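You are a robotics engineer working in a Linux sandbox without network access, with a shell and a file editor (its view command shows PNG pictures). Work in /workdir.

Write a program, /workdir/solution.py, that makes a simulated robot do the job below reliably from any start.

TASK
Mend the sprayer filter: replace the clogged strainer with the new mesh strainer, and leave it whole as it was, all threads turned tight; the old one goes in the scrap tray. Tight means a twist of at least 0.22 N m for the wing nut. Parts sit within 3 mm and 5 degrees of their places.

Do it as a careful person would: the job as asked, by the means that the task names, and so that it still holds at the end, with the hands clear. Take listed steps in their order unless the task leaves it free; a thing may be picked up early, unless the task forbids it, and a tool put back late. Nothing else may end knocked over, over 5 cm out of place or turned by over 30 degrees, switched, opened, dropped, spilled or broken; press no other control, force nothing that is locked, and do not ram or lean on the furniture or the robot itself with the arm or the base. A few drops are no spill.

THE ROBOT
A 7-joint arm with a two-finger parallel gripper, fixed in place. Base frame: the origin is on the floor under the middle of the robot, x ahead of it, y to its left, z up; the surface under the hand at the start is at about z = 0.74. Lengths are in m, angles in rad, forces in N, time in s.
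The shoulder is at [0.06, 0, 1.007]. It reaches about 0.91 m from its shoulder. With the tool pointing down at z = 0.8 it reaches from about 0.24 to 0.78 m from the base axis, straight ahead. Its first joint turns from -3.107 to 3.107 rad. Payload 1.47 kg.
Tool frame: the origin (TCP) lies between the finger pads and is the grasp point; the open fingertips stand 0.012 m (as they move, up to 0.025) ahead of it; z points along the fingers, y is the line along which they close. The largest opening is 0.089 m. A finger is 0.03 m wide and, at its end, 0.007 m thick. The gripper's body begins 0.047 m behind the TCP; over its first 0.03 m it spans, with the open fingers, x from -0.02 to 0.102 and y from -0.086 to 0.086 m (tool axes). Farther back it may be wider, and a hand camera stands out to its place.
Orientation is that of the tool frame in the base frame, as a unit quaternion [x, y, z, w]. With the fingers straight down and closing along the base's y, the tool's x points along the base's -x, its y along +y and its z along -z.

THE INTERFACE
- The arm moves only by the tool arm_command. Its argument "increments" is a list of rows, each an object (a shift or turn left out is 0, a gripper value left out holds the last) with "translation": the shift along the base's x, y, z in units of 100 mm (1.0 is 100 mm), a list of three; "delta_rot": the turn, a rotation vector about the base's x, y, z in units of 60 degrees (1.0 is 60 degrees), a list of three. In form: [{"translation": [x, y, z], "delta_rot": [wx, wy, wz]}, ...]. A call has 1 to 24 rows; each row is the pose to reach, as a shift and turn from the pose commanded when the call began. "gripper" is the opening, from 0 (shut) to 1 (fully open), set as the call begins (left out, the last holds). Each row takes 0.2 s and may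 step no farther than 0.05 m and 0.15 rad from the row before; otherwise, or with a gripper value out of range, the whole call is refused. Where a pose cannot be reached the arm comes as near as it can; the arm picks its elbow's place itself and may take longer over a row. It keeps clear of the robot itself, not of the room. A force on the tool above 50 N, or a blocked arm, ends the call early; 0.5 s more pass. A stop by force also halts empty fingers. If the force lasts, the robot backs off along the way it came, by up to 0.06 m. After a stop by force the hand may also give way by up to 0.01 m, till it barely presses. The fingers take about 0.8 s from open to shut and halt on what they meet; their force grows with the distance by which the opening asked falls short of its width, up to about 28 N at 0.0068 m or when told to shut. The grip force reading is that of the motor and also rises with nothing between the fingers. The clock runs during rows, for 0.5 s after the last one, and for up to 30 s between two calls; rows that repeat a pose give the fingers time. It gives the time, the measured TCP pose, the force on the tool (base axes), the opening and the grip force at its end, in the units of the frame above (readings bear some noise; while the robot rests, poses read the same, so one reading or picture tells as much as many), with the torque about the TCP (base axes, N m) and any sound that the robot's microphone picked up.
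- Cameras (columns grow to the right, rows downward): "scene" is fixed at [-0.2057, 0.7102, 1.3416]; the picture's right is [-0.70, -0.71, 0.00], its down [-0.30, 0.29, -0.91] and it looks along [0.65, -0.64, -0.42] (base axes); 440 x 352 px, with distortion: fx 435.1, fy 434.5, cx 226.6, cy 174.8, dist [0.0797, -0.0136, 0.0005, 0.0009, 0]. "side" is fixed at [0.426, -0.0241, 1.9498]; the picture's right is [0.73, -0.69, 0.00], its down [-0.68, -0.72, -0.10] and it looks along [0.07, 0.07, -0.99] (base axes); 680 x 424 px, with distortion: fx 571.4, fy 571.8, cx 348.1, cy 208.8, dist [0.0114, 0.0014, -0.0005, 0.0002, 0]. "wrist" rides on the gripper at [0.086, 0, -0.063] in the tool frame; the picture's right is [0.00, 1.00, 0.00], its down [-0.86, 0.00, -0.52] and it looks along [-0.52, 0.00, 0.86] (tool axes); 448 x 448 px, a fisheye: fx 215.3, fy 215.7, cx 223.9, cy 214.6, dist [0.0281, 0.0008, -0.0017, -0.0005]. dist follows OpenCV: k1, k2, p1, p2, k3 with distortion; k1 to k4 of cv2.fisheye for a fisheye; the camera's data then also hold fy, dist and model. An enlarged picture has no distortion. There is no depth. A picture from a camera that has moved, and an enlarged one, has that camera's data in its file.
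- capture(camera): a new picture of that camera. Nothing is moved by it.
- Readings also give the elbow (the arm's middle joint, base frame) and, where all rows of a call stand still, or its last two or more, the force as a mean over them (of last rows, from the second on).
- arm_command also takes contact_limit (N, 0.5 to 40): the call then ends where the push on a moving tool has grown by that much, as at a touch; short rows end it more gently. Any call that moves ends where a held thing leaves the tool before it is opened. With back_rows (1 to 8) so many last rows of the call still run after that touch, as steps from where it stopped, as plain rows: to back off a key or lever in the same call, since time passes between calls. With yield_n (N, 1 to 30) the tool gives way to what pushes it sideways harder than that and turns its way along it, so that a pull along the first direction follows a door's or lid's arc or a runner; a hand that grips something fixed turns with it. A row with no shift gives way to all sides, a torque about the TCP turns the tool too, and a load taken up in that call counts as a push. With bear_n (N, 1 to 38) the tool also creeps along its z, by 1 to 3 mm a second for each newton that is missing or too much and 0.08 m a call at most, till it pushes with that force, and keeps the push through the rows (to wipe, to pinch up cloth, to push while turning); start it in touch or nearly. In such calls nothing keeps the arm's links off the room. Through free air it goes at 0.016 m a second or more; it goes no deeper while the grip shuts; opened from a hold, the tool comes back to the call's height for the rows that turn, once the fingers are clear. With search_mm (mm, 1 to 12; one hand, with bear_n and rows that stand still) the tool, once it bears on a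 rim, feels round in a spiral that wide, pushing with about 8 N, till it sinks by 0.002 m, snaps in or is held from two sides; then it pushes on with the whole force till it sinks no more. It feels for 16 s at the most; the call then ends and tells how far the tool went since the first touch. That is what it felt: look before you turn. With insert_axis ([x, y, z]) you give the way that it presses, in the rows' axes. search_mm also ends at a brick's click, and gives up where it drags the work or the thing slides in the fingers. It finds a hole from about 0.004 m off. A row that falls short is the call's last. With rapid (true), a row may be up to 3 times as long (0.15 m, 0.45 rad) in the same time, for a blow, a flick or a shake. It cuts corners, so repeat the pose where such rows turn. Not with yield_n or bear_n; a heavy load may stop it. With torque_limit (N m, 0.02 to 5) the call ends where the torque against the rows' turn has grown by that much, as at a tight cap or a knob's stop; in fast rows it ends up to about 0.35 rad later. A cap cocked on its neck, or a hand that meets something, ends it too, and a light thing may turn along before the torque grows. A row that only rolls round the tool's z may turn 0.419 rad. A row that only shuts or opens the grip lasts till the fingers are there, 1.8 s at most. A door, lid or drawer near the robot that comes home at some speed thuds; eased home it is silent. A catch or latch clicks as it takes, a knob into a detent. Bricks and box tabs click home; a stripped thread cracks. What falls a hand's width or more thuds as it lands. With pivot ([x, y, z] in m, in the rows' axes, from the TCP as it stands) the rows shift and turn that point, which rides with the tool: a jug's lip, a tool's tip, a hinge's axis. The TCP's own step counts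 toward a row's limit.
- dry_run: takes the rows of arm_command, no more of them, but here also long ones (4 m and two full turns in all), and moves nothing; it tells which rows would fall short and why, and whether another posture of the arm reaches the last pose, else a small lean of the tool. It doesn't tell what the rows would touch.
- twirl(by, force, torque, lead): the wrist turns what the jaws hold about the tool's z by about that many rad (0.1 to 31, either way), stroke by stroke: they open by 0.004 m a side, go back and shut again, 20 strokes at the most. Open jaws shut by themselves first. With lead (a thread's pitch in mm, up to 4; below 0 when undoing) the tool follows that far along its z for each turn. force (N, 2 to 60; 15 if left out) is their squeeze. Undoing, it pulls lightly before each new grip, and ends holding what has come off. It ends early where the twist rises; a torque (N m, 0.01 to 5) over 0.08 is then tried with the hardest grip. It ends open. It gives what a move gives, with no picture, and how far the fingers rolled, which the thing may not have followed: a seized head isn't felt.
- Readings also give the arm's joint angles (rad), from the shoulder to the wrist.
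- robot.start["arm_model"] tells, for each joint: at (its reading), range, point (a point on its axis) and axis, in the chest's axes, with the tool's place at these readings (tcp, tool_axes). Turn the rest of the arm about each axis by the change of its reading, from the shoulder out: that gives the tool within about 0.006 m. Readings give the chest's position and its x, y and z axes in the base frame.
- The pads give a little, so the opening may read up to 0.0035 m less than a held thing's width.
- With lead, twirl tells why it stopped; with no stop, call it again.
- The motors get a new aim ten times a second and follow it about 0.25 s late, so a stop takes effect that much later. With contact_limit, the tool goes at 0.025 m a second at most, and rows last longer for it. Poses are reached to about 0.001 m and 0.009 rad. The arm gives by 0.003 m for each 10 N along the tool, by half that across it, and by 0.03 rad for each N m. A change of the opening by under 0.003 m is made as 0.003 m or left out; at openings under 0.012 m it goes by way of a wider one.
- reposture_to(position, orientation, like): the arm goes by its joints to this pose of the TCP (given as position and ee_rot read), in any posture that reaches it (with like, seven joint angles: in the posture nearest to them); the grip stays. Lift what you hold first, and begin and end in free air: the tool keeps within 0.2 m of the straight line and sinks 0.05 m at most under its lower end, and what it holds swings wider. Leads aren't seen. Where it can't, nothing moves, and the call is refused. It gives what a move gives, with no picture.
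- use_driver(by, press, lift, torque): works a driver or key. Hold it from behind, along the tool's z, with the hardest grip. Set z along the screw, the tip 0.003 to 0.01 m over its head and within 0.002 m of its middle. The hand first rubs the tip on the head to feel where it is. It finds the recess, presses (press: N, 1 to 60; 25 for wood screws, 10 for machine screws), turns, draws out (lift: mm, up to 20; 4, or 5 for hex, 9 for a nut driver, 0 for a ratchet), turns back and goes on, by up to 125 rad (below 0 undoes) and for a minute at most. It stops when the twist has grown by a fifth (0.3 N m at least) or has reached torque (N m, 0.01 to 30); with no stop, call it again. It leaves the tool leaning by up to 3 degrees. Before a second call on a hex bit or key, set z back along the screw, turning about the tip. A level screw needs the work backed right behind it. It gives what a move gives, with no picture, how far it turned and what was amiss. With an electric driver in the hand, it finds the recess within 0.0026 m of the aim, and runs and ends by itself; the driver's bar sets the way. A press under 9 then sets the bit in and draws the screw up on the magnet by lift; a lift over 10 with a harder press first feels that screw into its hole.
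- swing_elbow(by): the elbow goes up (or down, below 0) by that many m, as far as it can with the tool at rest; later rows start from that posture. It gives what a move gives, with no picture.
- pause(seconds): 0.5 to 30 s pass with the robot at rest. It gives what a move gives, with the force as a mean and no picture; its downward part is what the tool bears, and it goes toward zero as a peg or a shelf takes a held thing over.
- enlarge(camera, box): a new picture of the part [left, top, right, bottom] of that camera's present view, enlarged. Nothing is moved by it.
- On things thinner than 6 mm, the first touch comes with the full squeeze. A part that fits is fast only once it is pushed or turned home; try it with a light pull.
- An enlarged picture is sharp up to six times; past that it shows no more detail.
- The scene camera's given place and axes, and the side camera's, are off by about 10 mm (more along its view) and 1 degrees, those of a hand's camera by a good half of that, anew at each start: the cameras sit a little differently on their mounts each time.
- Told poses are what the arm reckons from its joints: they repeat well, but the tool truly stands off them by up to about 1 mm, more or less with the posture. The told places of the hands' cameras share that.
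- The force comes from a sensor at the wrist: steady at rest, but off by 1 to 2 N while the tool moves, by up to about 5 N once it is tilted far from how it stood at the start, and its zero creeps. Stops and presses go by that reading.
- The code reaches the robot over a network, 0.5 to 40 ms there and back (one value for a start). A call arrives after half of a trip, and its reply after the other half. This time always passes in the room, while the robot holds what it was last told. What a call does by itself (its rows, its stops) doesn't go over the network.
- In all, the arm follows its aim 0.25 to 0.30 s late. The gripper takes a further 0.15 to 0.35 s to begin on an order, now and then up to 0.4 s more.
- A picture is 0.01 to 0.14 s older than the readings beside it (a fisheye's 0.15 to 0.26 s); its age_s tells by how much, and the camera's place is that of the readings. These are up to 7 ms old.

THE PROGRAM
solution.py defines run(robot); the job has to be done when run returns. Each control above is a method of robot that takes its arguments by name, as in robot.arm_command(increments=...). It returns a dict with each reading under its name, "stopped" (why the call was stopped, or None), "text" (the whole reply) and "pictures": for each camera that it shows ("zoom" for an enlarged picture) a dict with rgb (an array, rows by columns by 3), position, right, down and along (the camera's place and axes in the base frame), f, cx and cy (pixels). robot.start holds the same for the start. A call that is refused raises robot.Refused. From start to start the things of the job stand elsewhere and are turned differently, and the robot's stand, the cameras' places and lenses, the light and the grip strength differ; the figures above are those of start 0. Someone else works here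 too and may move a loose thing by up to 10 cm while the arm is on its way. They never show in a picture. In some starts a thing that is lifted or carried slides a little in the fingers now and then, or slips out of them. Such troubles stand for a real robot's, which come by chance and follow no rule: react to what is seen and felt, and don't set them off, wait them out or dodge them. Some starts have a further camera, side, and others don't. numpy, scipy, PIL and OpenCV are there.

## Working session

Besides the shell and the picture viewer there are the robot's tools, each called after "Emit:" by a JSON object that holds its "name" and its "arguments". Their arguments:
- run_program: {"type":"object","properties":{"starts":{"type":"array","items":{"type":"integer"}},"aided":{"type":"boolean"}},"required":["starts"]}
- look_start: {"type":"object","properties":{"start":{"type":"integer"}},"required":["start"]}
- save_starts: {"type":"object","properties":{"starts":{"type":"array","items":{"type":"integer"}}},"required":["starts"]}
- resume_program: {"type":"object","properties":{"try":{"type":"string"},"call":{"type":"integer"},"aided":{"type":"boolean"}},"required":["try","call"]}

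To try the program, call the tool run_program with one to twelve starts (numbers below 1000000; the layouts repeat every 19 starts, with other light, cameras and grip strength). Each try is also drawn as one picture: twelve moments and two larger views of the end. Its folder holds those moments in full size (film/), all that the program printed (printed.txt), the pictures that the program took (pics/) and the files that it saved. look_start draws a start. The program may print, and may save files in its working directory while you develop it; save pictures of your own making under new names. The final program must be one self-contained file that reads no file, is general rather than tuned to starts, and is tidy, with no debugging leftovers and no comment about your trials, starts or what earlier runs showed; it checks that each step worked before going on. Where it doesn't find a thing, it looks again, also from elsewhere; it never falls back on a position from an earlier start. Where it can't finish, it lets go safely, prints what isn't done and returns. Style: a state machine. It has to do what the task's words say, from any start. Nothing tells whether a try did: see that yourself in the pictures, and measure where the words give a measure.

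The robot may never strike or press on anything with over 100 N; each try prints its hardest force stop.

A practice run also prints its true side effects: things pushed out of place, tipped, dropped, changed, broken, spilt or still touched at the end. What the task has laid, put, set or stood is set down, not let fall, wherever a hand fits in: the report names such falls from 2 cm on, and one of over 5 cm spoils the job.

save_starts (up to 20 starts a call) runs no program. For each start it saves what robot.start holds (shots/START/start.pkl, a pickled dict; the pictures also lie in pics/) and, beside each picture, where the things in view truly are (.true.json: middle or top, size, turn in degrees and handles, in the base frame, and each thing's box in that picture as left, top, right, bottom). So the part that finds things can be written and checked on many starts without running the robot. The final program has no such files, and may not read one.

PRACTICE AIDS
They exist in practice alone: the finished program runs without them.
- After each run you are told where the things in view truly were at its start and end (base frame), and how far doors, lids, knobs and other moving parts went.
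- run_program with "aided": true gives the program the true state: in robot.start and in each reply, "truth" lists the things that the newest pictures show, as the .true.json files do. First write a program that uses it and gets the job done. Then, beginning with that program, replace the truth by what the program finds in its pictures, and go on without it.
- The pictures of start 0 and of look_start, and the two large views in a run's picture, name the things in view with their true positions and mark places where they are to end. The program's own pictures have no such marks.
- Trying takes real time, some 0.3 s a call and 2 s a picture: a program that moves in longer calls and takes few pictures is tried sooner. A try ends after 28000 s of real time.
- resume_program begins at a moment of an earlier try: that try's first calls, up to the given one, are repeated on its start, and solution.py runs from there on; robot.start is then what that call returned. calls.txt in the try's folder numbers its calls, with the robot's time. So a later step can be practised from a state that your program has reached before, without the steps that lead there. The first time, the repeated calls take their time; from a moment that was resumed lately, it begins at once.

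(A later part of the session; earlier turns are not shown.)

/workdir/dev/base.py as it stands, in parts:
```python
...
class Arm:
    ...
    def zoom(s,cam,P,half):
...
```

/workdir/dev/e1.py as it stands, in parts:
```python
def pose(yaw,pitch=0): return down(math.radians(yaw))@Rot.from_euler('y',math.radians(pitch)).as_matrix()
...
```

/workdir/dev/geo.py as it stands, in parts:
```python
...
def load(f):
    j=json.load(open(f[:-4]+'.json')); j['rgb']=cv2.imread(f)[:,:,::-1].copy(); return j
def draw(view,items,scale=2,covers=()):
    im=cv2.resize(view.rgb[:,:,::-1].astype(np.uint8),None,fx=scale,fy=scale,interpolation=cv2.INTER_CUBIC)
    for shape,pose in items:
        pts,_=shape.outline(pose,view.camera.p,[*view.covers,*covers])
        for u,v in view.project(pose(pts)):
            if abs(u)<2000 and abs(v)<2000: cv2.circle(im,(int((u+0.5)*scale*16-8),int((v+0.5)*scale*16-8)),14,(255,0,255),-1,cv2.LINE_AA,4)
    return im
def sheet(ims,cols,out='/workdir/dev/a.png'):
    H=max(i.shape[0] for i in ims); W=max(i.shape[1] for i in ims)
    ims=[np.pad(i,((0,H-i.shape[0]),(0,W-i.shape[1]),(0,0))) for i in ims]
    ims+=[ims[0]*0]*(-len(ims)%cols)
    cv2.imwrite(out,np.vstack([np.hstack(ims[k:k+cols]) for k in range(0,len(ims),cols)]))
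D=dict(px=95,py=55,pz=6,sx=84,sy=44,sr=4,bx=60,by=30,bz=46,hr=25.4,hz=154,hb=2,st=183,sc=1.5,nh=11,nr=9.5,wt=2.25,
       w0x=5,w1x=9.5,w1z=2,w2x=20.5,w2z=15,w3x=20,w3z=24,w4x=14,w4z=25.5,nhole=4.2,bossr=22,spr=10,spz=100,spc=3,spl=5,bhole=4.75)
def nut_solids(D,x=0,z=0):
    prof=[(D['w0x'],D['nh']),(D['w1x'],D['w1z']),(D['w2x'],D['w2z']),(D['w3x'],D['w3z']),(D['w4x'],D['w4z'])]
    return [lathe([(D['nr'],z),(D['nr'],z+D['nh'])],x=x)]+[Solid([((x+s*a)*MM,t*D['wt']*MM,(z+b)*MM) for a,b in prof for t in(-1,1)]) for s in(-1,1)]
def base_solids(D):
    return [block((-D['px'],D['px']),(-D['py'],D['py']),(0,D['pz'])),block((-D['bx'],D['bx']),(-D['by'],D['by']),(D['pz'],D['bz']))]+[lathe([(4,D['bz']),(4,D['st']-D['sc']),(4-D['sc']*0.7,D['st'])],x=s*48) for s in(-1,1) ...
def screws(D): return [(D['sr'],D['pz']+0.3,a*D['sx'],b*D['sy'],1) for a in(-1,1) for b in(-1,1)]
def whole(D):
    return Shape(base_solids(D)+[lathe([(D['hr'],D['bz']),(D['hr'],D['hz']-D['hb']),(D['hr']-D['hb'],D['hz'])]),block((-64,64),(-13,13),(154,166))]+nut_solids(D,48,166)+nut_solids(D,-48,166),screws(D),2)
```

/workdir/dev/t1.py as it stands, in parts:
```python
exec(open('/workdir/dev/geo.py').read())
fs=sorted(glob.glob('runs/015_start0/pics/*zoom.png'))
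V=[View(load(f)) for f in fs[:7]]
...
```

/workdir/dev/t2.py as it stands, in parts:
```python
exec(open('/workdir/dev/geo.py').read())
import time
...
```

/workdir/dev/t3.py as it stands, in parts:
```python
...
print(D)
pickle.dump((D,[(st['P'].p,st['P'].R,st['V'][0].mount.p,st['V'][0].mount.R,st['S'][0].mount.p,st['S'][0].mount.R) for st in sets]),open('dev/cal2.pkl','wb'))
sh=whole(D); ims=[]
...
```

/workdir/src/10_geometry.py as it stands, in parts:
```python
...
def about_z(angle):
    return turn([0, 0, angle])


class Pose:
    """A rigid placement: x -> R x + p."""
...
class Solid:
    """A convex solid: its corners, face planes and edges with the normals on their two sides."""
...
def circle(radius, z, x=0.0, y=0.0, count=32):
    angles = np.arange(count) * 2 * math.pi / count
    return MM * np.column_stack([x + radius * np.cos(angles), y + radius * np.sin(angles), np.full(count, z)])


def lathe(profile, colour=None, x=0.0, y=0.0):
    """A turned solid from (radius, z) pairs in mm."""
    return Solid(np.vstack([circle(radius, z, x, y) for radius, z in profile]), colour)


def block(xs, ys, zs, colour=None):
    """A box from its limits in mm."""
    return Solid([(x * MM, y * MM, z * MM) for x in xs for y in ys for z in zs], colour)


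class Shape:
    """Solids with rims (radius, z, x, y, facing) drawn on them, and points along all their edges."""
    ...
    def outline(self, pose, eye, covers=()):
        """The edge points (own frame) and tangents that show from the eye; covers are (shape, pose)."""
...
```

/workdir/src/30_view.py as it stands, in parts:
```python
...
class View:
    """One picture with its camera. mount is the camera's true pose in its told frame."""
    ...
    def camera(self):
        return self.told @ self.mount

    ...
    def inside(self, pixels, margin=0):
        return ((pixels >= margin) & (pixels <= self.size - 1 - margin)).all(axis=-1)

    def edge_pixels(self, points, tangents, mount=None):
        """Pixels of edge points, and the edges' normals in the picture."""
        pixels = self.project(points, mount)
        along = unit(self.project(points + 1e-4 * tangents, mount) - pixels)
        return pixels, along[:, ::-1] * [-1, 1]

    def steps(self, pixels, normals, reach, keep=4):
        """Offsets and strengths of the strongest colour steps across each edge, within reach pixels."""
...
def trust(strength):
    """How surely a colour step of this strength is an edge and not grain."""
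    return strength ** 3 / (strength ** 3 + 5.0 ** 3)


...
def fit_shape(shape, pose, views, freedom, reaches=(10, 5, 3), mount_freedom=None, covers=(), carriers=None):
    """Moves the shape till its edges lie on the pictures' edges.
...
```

View /workdir/dev/a.png

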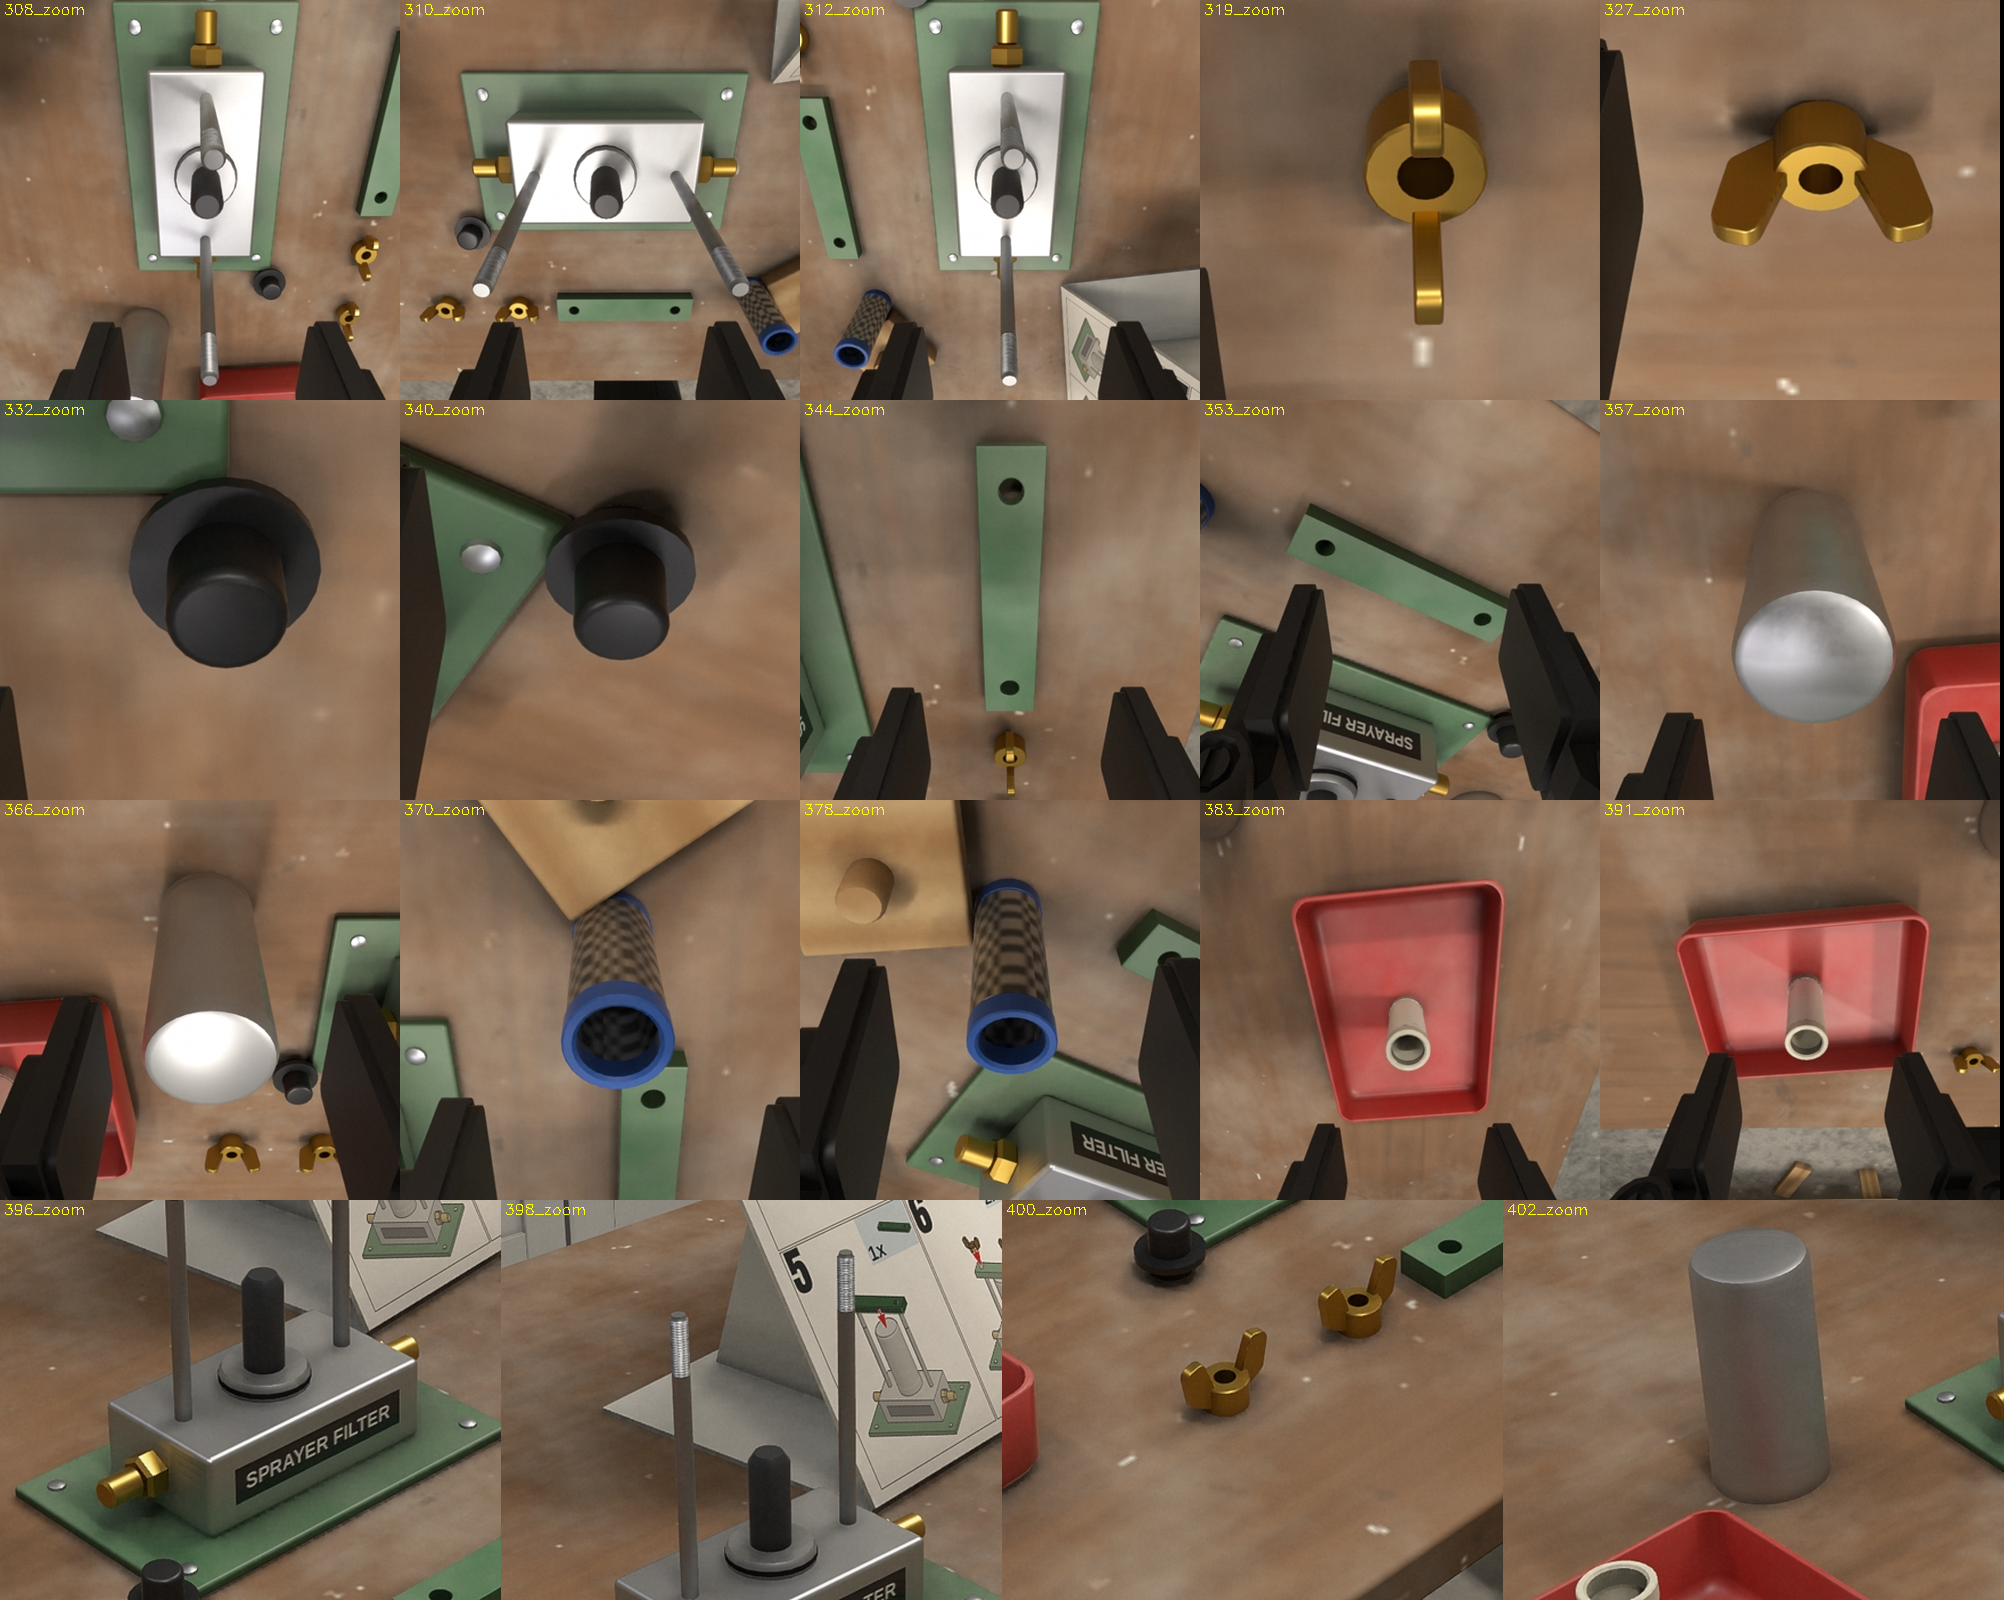

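```bash
cd /workdir && cat > dev/t4.py <<'EOF'
exec(open('/workdir/dev/geo.py').read())
D0,cal=pickle.load(open('dev/cal2.pkl','rb')); D.update(D0); D.update(hr=25.3,nr=9.3,wt=2.1)
fs=sorted(glob.glob('runs/015_start0/pics/*zoom.png'))
V=[View(load(f)) for f in fs[:7]]
P=Pose([0.5207,0.0709,0.74],about_z(-math.pi/2))
fit=fit_shape(whole(D),P,V,[.003,.003,.0002,0,0,0],reaches=(25,20,12,8,5,3),mount_freedom=[.006]*3+[.01]*3)
M=fit.mount; MS=Pose(cal[0][4],cal[0][5]); print(fit.pose.p,M.p,Rotation.from_matrix(M.R).as_rotvec())
pickle.dump((M.p,M.R),open('dev/mount0.pkl','wb'))
fs=sorted(glob.glob('runs/014_start0/pics/*zoom.png'))
W=[View(load(f),M) for f in fs[1:22]]; S=[View(load(f),MS) for f in fs[22:]]
D.update(kr=8.85,kz=25,kb=1.5,fr=15,f0=8,f1=11,pr=10.5,rr=14,rz=7,mr=13,bore=10.75,hrz=105.5,tx=85,ty=65,tc=14,tz=40,tx0=83,bossz=54,oz=50)
def rr(hx,hy,c,z): return np.vstack([circle(c,z,a*(hx-c),b*(hy-c),16) for a in(-1,1) for b in(-1,1)])
mk=dict(
 base=lambda D:Shape(base_solids(D)+[lathe([(D['bossr'],46),(D['bossr'],D['bossz'])]),lathe([(D['spr'],54),(D['spr'],D['spz']-D['spl']),(D['spr']-D['spc'],D['spz'])])],screws(D),2),
 nut=lambda D:Shape(nut_solids(D),[(D['nhole'],D['nh'],0,0,1)],1),
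 stopper=lambda D:Shape([lathe([(D['pr']-1.5,0),(D['pr'],2),(D['pr'],D['f0'])]),lathe([(D['fr'],D['f0']),(D['fr'],D['f1'])]),lathe([(D['kr'],D['f1']),(D['kr'],D['kz']-D['kb']),(D['kr']-D['kb'],D['kz'])])],[],1),
 bar=lambda D:Shape([block((-64,64),(-13,13),(0,12))],[(D['bhole'],12,x,0,1) for x in(-48,48)],1.5),
 housing=lambda D:Shape([lathe([(D['hr'],0),(D['hr'],108-D['hb']),(D['hr']-0.3*D['hb'],108-0.3*D['hb']),(D['hr']-D['hb'],108)])],[(D['hr']-0.1,D['hrz'],0,0,1)],2),
 strainer=lambda D:Shape([lathe([(D['rr'],0),(D['rr'],D['rz'])]),lathe([(D['rr'],76-D['rz']),(D['rr'],76)]),lathe([(D['mr'],D['rz']),(D['mr'],76-D['rz'])])],[(D['bore'],76,0,0,1)],1.5),
 tray=lambda D:Shape([Solid(np.vstack([rr(D['tx'],D['ty'],D['tc'],D['tz']),rr(D['tx0'],D['ty']+D['tx0']-D['tx'],D['tc'],0)]))],[],3))
sets=dict(base=(W[0:3],fit.pose,['bossr','bossz','spr','spz','spc','spl','st']),nut=(W[3:6],Pose([.38,.22,.74],about_z(math.pi/2)),['nhole','nh','nr','wt','w1x','w1z','w2x','w2z','w3x','w3z','w4x','w0x']),
 stopper=(W[6:9],Pose([.4605,.1805,.74]),['kr','kz','kb','fr','f0','f1']),bar=(W[9:12],Pose([.38,.05,.74],about_z(math.pi/2)),['bhole']),
 housing=(W[12:15],Pose([.58,.24,.74]),['hr','hb','hrz']),strainer=(W[15:18],Pose([.397,-.067,.74]),['rr','rz','mr','bore']),tray=(W[18:21],Pose([.455,.379,.74],about_z(math.radians(-85))),['tx','ty','tc','tx0']))
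def score(sh,P,VV,blur=1.2):
    tot=[]
    for v in VV:
        pts,tan=sh.outline(P,v.camera.p); px,n=v.edge_pixels(P(pts),tan@P.R.T); ok=v.inside(px,3)
        o,g=v.steps(px[ok],n[ok],5)
        tot.append((trust(g)*np.sqrt(g/(g.max(1,keepdims=True)+1e-9))*np.exp(-0.5*(o/blur)**2)).max(1))
    return np.concatenate(tot).mean()
ims=[]
for name,(VV,P,keys) in sets.items():
    for span in (3,1.5,0.6,0.3):
        f=fit_shape(mk[name](D),P,VV,[.003,.003,.0003,0,0,.05],reaches=(14,8,4)); P=f.pose
        for k in keys:
            vals=D[k]+np.linspace(-span,span,7)*(0.4 if k in('kr','kb','nhole','wt','bhole','hr','nr','rr','mr','bore','spr') else 1)
            sc=[score(mk[name]({**D,k:x}),P,VV,max(1.2,span)) for x in vals]; D[k]=round(float(vals[int(np.argmax(sc))]),2)
    print(name,P.p*1000,'%.1f'%math.degrees(P.yaw),'%.2f'%f.support,{k:D[k] for k in keys})
    print('   single',[np.round((fit_shape(mk[name](D),P,[v],[.003,.003,0,0,0,.05],reaches=(14,8,4)).pose.p-P.p)[:2]*1000,2).tolist() for v in VV])
    ims+=[draw(v,[(mk[name](D),P)],1.1) for v in (VV[:1] if name in('bar','tray') else (VV[0],VV[2] if name!='base' else VV[1]))]
sheet(ims,4)
EOF
time python3 dev/t4.py
```

```text
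[0.5207 0.0709 0.74  ] [-0.0039  0.0035  0.0084] [-0.0105 -0.      0.0025]
base [520.6144  71.0045 739.9432] -90.0 0.87 {'bossr': 21.4, 'bossz': 51.0, 'spr': 9.32, 'spz': 101.1, 'spc': 4.8, 'spl': 5.0, 'st': 182.5}
   single [[-0.04, 0.29], [0.01, -0.09], [-0.0, -0.05]]
nut [380.5499 220.6764 740.5573] 91.3 0.69 {'nhole': 4.28, 'nh': 11.7, 'nr': 9.18, 'wt': 2.1, 'w1x': 8.7, 'w1z': 0.7, 'w2x': 18.5, 'w2z': 9.2, 'w3x': 20.5, 'w3z': 22.9, 'w4x': 12.2, 'w0x': 6.6}
   single [[-0.04, -0.12], [0.16, 0.01], [0.02, -0.03]]Traceback (most recent call last):
  File "/workdir/dev/t4.py", line 37, in <module>
    sc=[score(mk[name]({**D,k:x}),P,VV,max(1.2,span)) for x in vals]; D[k]=round(float(vals[int(np.argmax(sc))]),2)
              ~~~~~~~~^^^^^^^^^^^
  File "/workdir/dev/t4.py", line 16, in <lambda>
    stopper=lambda D:Shape([lathe([(D['pr']-1.5,0),(D['pr'],2),(D['pr'],D['f0'])]),lathe([(D['fr'],D['f0']),(D['fr'],D['f1'])]),lathe([(D['kr'],D['f1']),(D['kr'],D['kz']-D['kb']),(D['kr']-D['kb'],D['kz'])])],[],1),
                                                                                   ~~~~~^^^^^^^^^^^^^^^^^^^^^^^^^^^^^^^^^^^^^^^
  File "<string>", line 101, in lathe
  File "<string>", line 69, in __init__
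  File "scipy/spatial/_qhull.pyx", line 2492, in scipy.spatial._qhull.ConvexHull.__init__
  File "scipy/spatial/_qhull.pyx", line 356, in scipy.spatial._qhull._Qhull.__init__
scipy.spatial._qhull.QhullError: QH6154 Qhull precision error: Initial simplex is flat (facet 1 is coplanar with the interior point)

While executing:  | qhull i Qt
Options selected for Qhull 2020.2.r 2020/08/31:
  run-id 1643119473  incidence  Qtriangulate  _pre-merge  _zero-centrum
  _max-width 0.03  Error-roundoff 2.1e-17  _one-merge 1.5e-16
  _near-inside 7.3e-16  Visible-distance 4.2e-17  U-max-coplanar 4.2e-17
  Width-outside 8.3e-17  _wide-facet 2.5e-16  _maxoutside 1.7e-16

The input to qhull appears to be less than 3 dimensional, or a
computation has overflowed.

Qhull could not construct a clearly convex simplex from points:
- p8(v4): 9.2e-19 0.015 0.011
- p24(v3): -2.8e-18 -0.015 0.011
- p0(v2): 0.015     0 0.011
- p16(v1): -0.015 1.8e-18 0.011

The center point is coplanar with a facet, or a vertex is coplanar
with a neighboring facet.  The maximum round off error for
computing distances is 2.1e-17.  The center point, facets and distances
to the center point are as follows:

center point -4.337e-19 4.592e-19    0.011

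facet p24 p0 p16 distance=    0
facet p8 p0 p16 distance=    0
facet p8 p24 p16 distance=    0
facet p8 p24 p0 distance=    0

These points either have a maximum or minimum x-coordinate, or
they maximize the determinant for k coordinates.  Trial points
are first selected from points that maximize a coordinate.

The min and max coordinates for each dimension are:
  0:    -0.015     0.015  difference= 0.03
  1:    -0.015     0.015  difference= 0.03
  2:     0.011     0.011  difference=    0

If the input should be full dimensional, you have several options that
may determine an initial simplex:
  - use 'QJ'  to joggle the input and make it full dimensional
  - use 'QbB' to scale the points to the unit cube
  - use 'QR0' to randomly rotate the input for different maximum points
  - use 'Qs'  to search all points for the initial simplex
  - use 'En'  to specify a maximum roundoff error less than 2.1e-17.
  - trace execution with 'T3' to see the determinant for each point.

If the input is lower dimensional:
  - use 'QJ' to joggle the input and make it full dimensional
  - use 'Qbk:0Bk:0' to delete coordinate k from the input.  You should
    pick the coordinate with the least range.  The hull will have the
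    correct topology.
  - determine the flat containing the points, rotate the points
    into a coordinate plane, and delete the other coordinates.
  - add one or more points to make the input full dimensional.


real	0m19.529s
user	0m19.537s
sys	0m0.160s
```

View /workdir/dev/a.png

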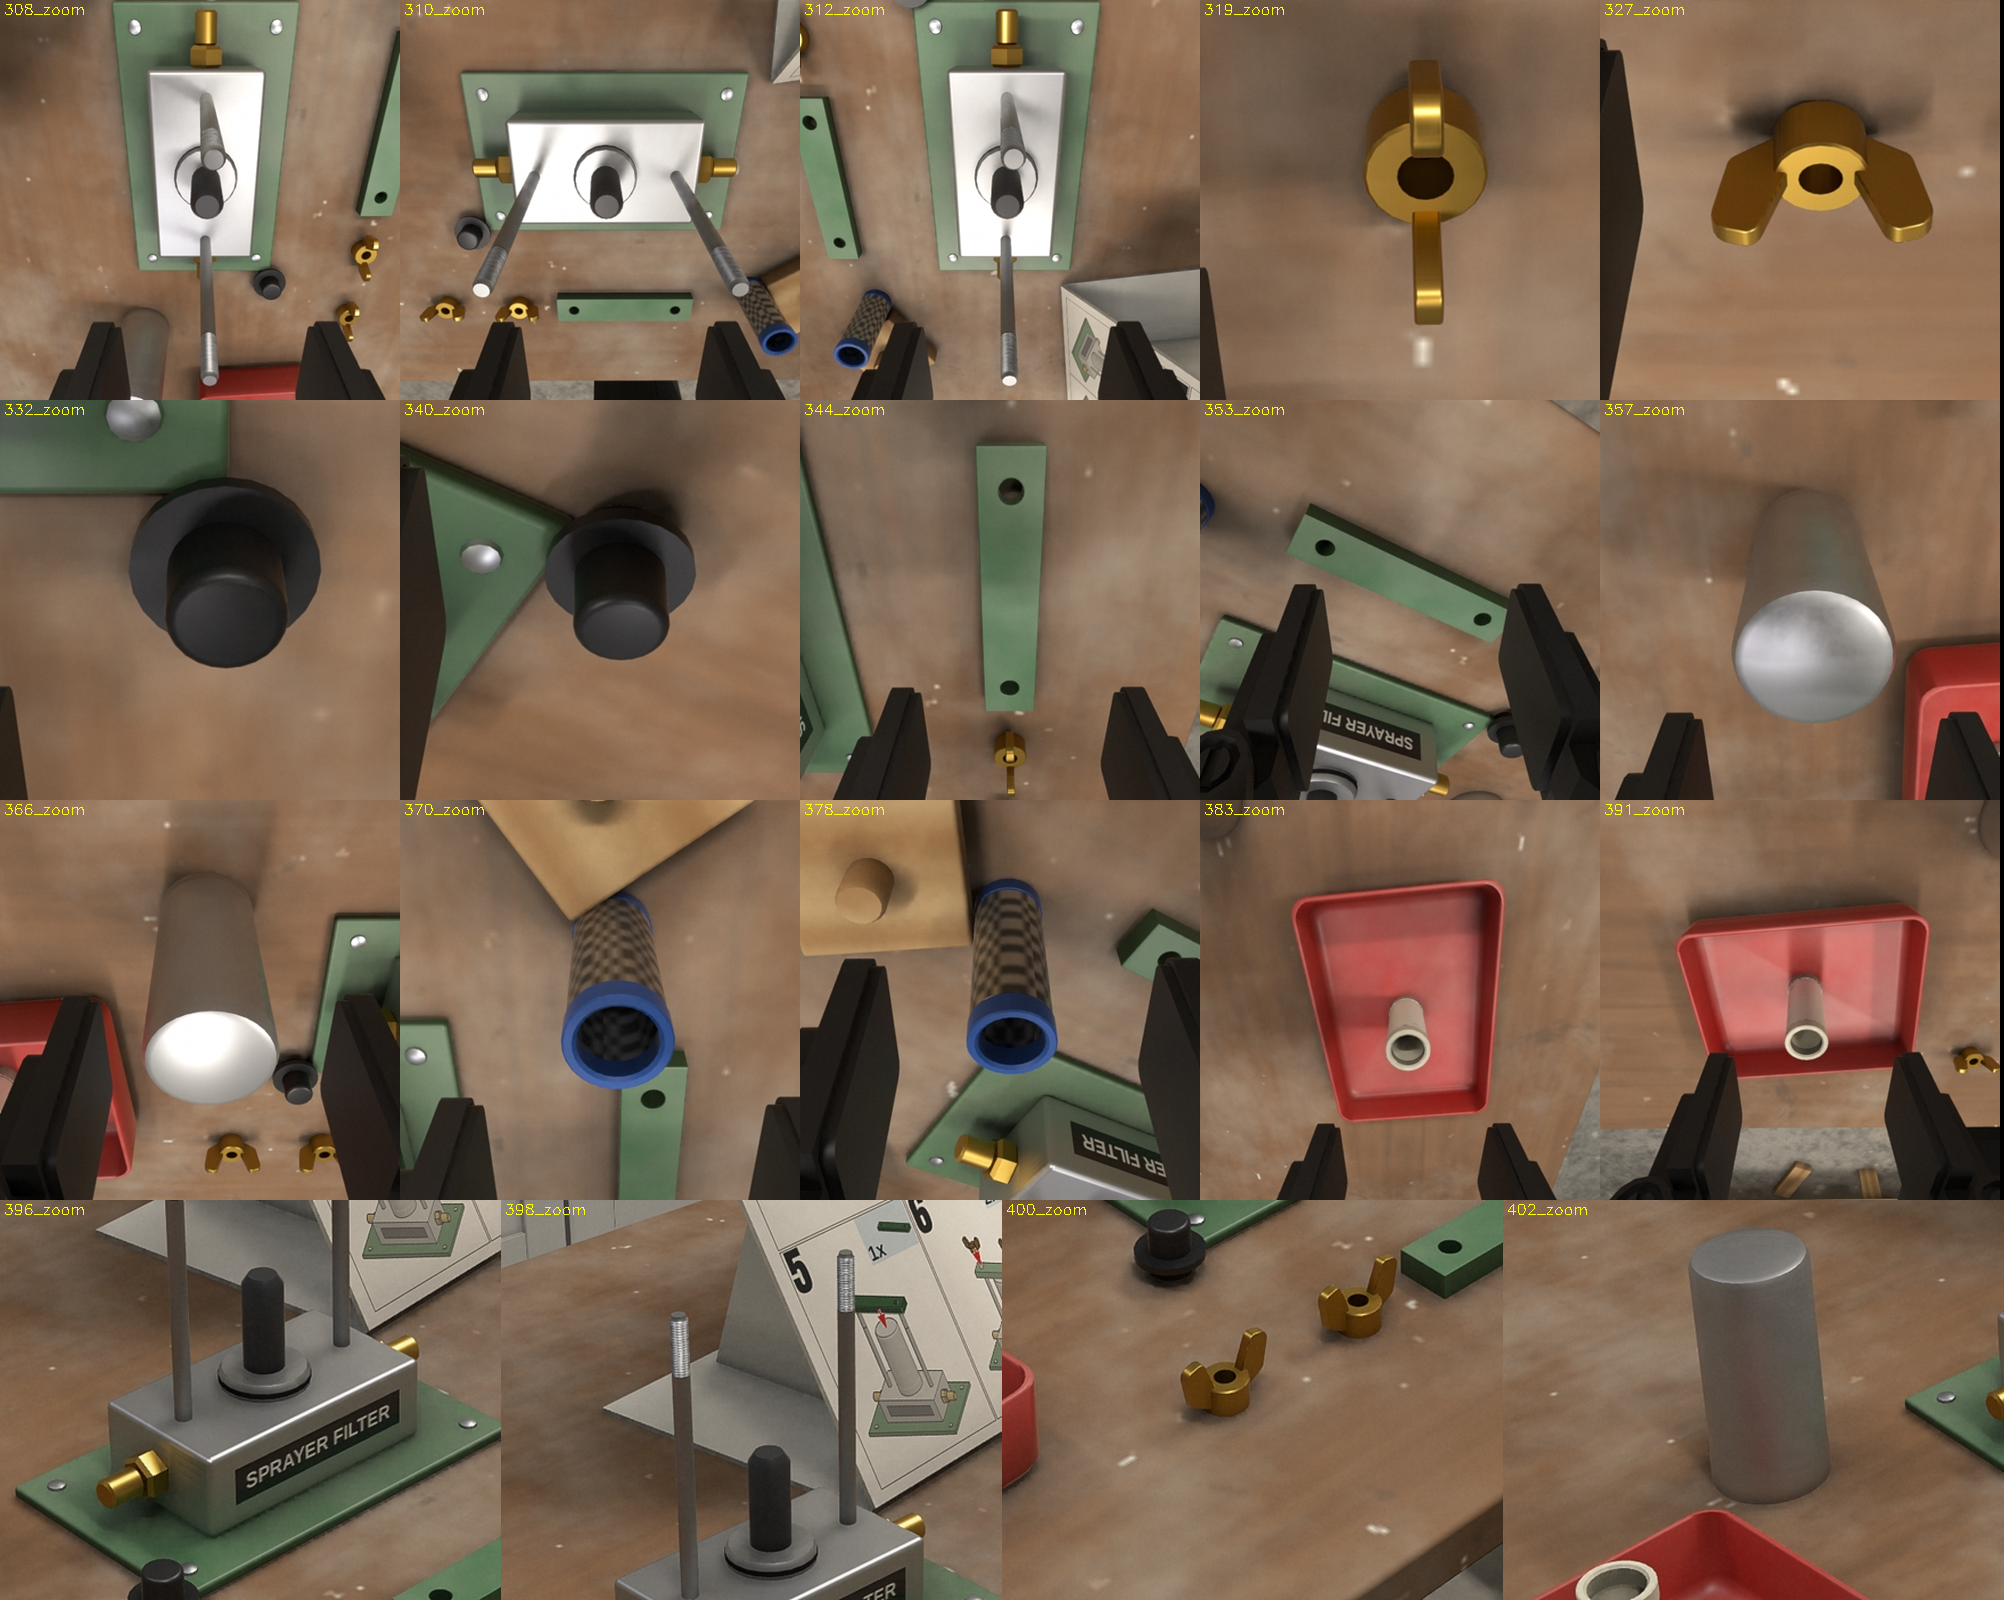

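```bash
cd /workdir && sed -i "s/(0.4 if k in('kr',/(0.4 if k in('f0','f1','hb','hrz','kr',/; s/f0=8,f1=11/f0=7.9,f1=11.2/" dev/t4.py && time python3 dev/t4.py 2>&1 | tail -20
```

```text
[0.5207 0.0709 0.74  ] [-0.0039  0.0035  0.0084] [-0.0105 -0.      0.0025]
base [520.6144  71.0045 739.9432] -90.0 0.87 {'bossr': 21.4, 'bossz': 51.0, 'spr': 9.32, 'spz': 101.1, 'spc': 4.8, 'spl': 5.0, 'st': 182.5}
   single [[-0.04, 0.29], [0.01, -0.09], [-0.0, -0.05]]
nut [380.5499 220.6764 740.5573] 91.3 0.69 {'nhole': 4.28, 'nh': 11.7, 'nr': 9.18, 'wt': 2.1, 'w1x': 8.7, 'w1z': 0.7, 'w2x': 18.5, 'w2z': 9.2, 'w3x': 20.5, 'w3z': 22.9, 'w4x': 12.2, 'w0x': 6.6}
   single [[-0.04, -0.12], [0.16, 0.01], [0.02, -0.03]]
stopper [461.2932 181.1923 740.0744] -0.2 0.83 {'kr': 8.93, 'kz': 25.0, 'kb': 1.22, 'fr': 15.0, 'f0': 7.98, 'f1': 11.0}
   single [[-0.03, -0.0], [0.06, -0.08], [0.05, 0.12]]
bar [380.6727  50.7665 740.0961] 89.9 0.86 {'bhole': 4.87}
   single [[0.09, 0.04], [-0.07, -0.07], [0.05, 0.03]]
housing [581.0356 240.9996 739.364 ] 1.7 0.57 {'hr': 25.18, 'hb': 4.0, 'hrz': 105.1}
   single [[0.0, 0.17], [0.22, -0.34], [-0.77, 0.09]]
strainer [397.5577 -66.3857 739.2015] 1.9 0.79 {'rr': 14.08, 'rz': 7.2, 'mr': 13.4, 'bore': 10.39}
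   single [[-0.01, 0.07], [0.04, -0.12], [0.12, 0.16]]
tray [455.6646 379.7028 738.7803] -85.5 0.90 {'tx': 82.9, 'ty': 62.7, 'tc': 9.9, 'tx0': 83.8}
   single [[0.18, 0.26], [-0.05, -0.23], [-0.11, -0.16]]
real	0m28.387s
user	0m28.470s
sys	0m0.132s
```

View /workdir/dev/a.png

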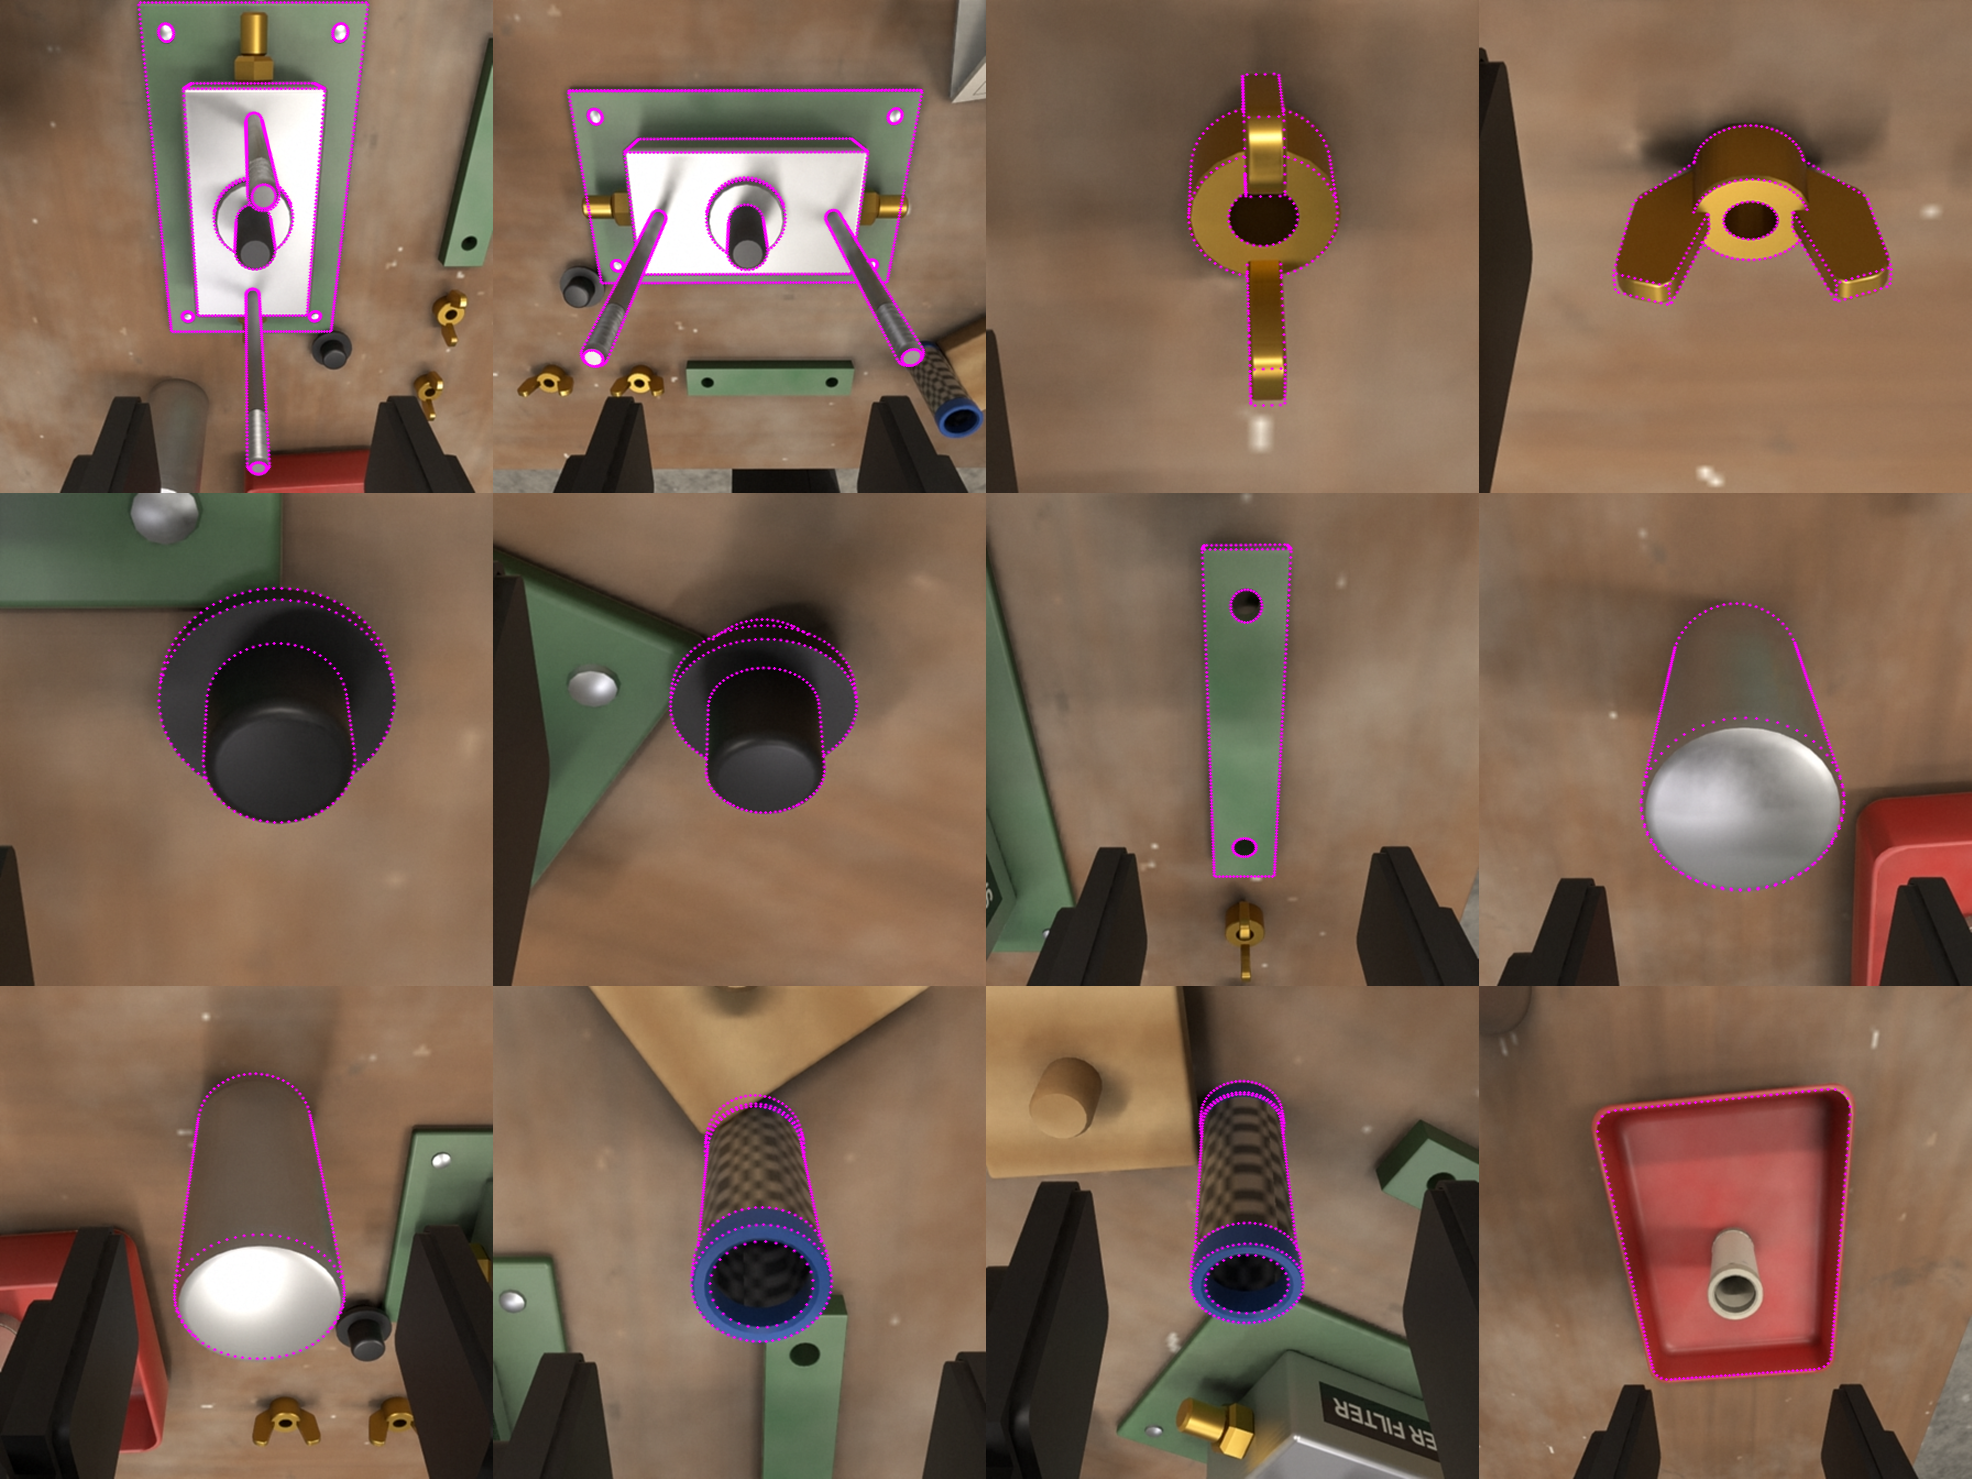

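```bash
cd /workdir && cat > dev/t5.py <<'EOF'
exec(open('/workdir/dev/geo.py').read())
M=Pose(*pickle.load(open('dev/mount0.pkl','rb')))
D0,cal=pickle.load(open('dev/cal2.pkl','rb')); MS=Pose(cal[0][4],cal[0][5])
def tip(w): return np.interp(w,[0,.019,.028,.04,.051,.07,.0888],[24.2,25.1,24.8,24.1,22.5,18.6,12.2])
def hand(w):
    t=tip(w); h=w*500; out=[]
    for s in(-1,1):
        out.append(Solid([(x*MM,s*(h+y)*MM,(t+z)*MM) for x,y,z in [(a*b,y,z) for a in(-1,1) for b,y,z in [(15,0,0),(15,7,0),(15,0,-40),(15,14,-40)]]]))
        out.append(Solid([(a*x*MM,s*y*MM,z*MM) for a in(-1,1) for x,y,z in [(17,h+4,t-38),(17,h+26,t-38),(20,h+40,t-55),(20,10,-47),(20,45+h*0.9,-47)]]))
    out.append(block((-20,102),(-40,40),(-77,-47)))
    out.append(block((-40,40),(-45,45),(-200,-77)))
    return Shape(out,[],3)
fs=sorted(glob.glob('runs/015_start0/pics/*wrist.png'))[-4:]
T=Pose([.52,.07,1.0],about_z(math.radians(90))@np.diag([-1,1,-1]))
ims=[draw(View(load(f),M),[(Shape(hand(w).solids[:4],[],3),T)],1.4) for f,w in zip(fs,(0,.03,.06,.0888))]
fs=sorted(glob.glob('runs/015_start0/pics/*zoom.png'))[-2:]
ims.append(draw(View(load(fs[0]),MS),[(hand(.0888),T)],1.75))
T=Pose([.52,.07,1.0],about_z(math.radians(180))@np.diag([-1,1,-1]))
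ims.append(draw(View(load(fs[1]),MS),[(hand(.0888),T)],1.75))
sheet(ims,3)
EOF
python3 dev/t5.py
```

```text
(no output)
```

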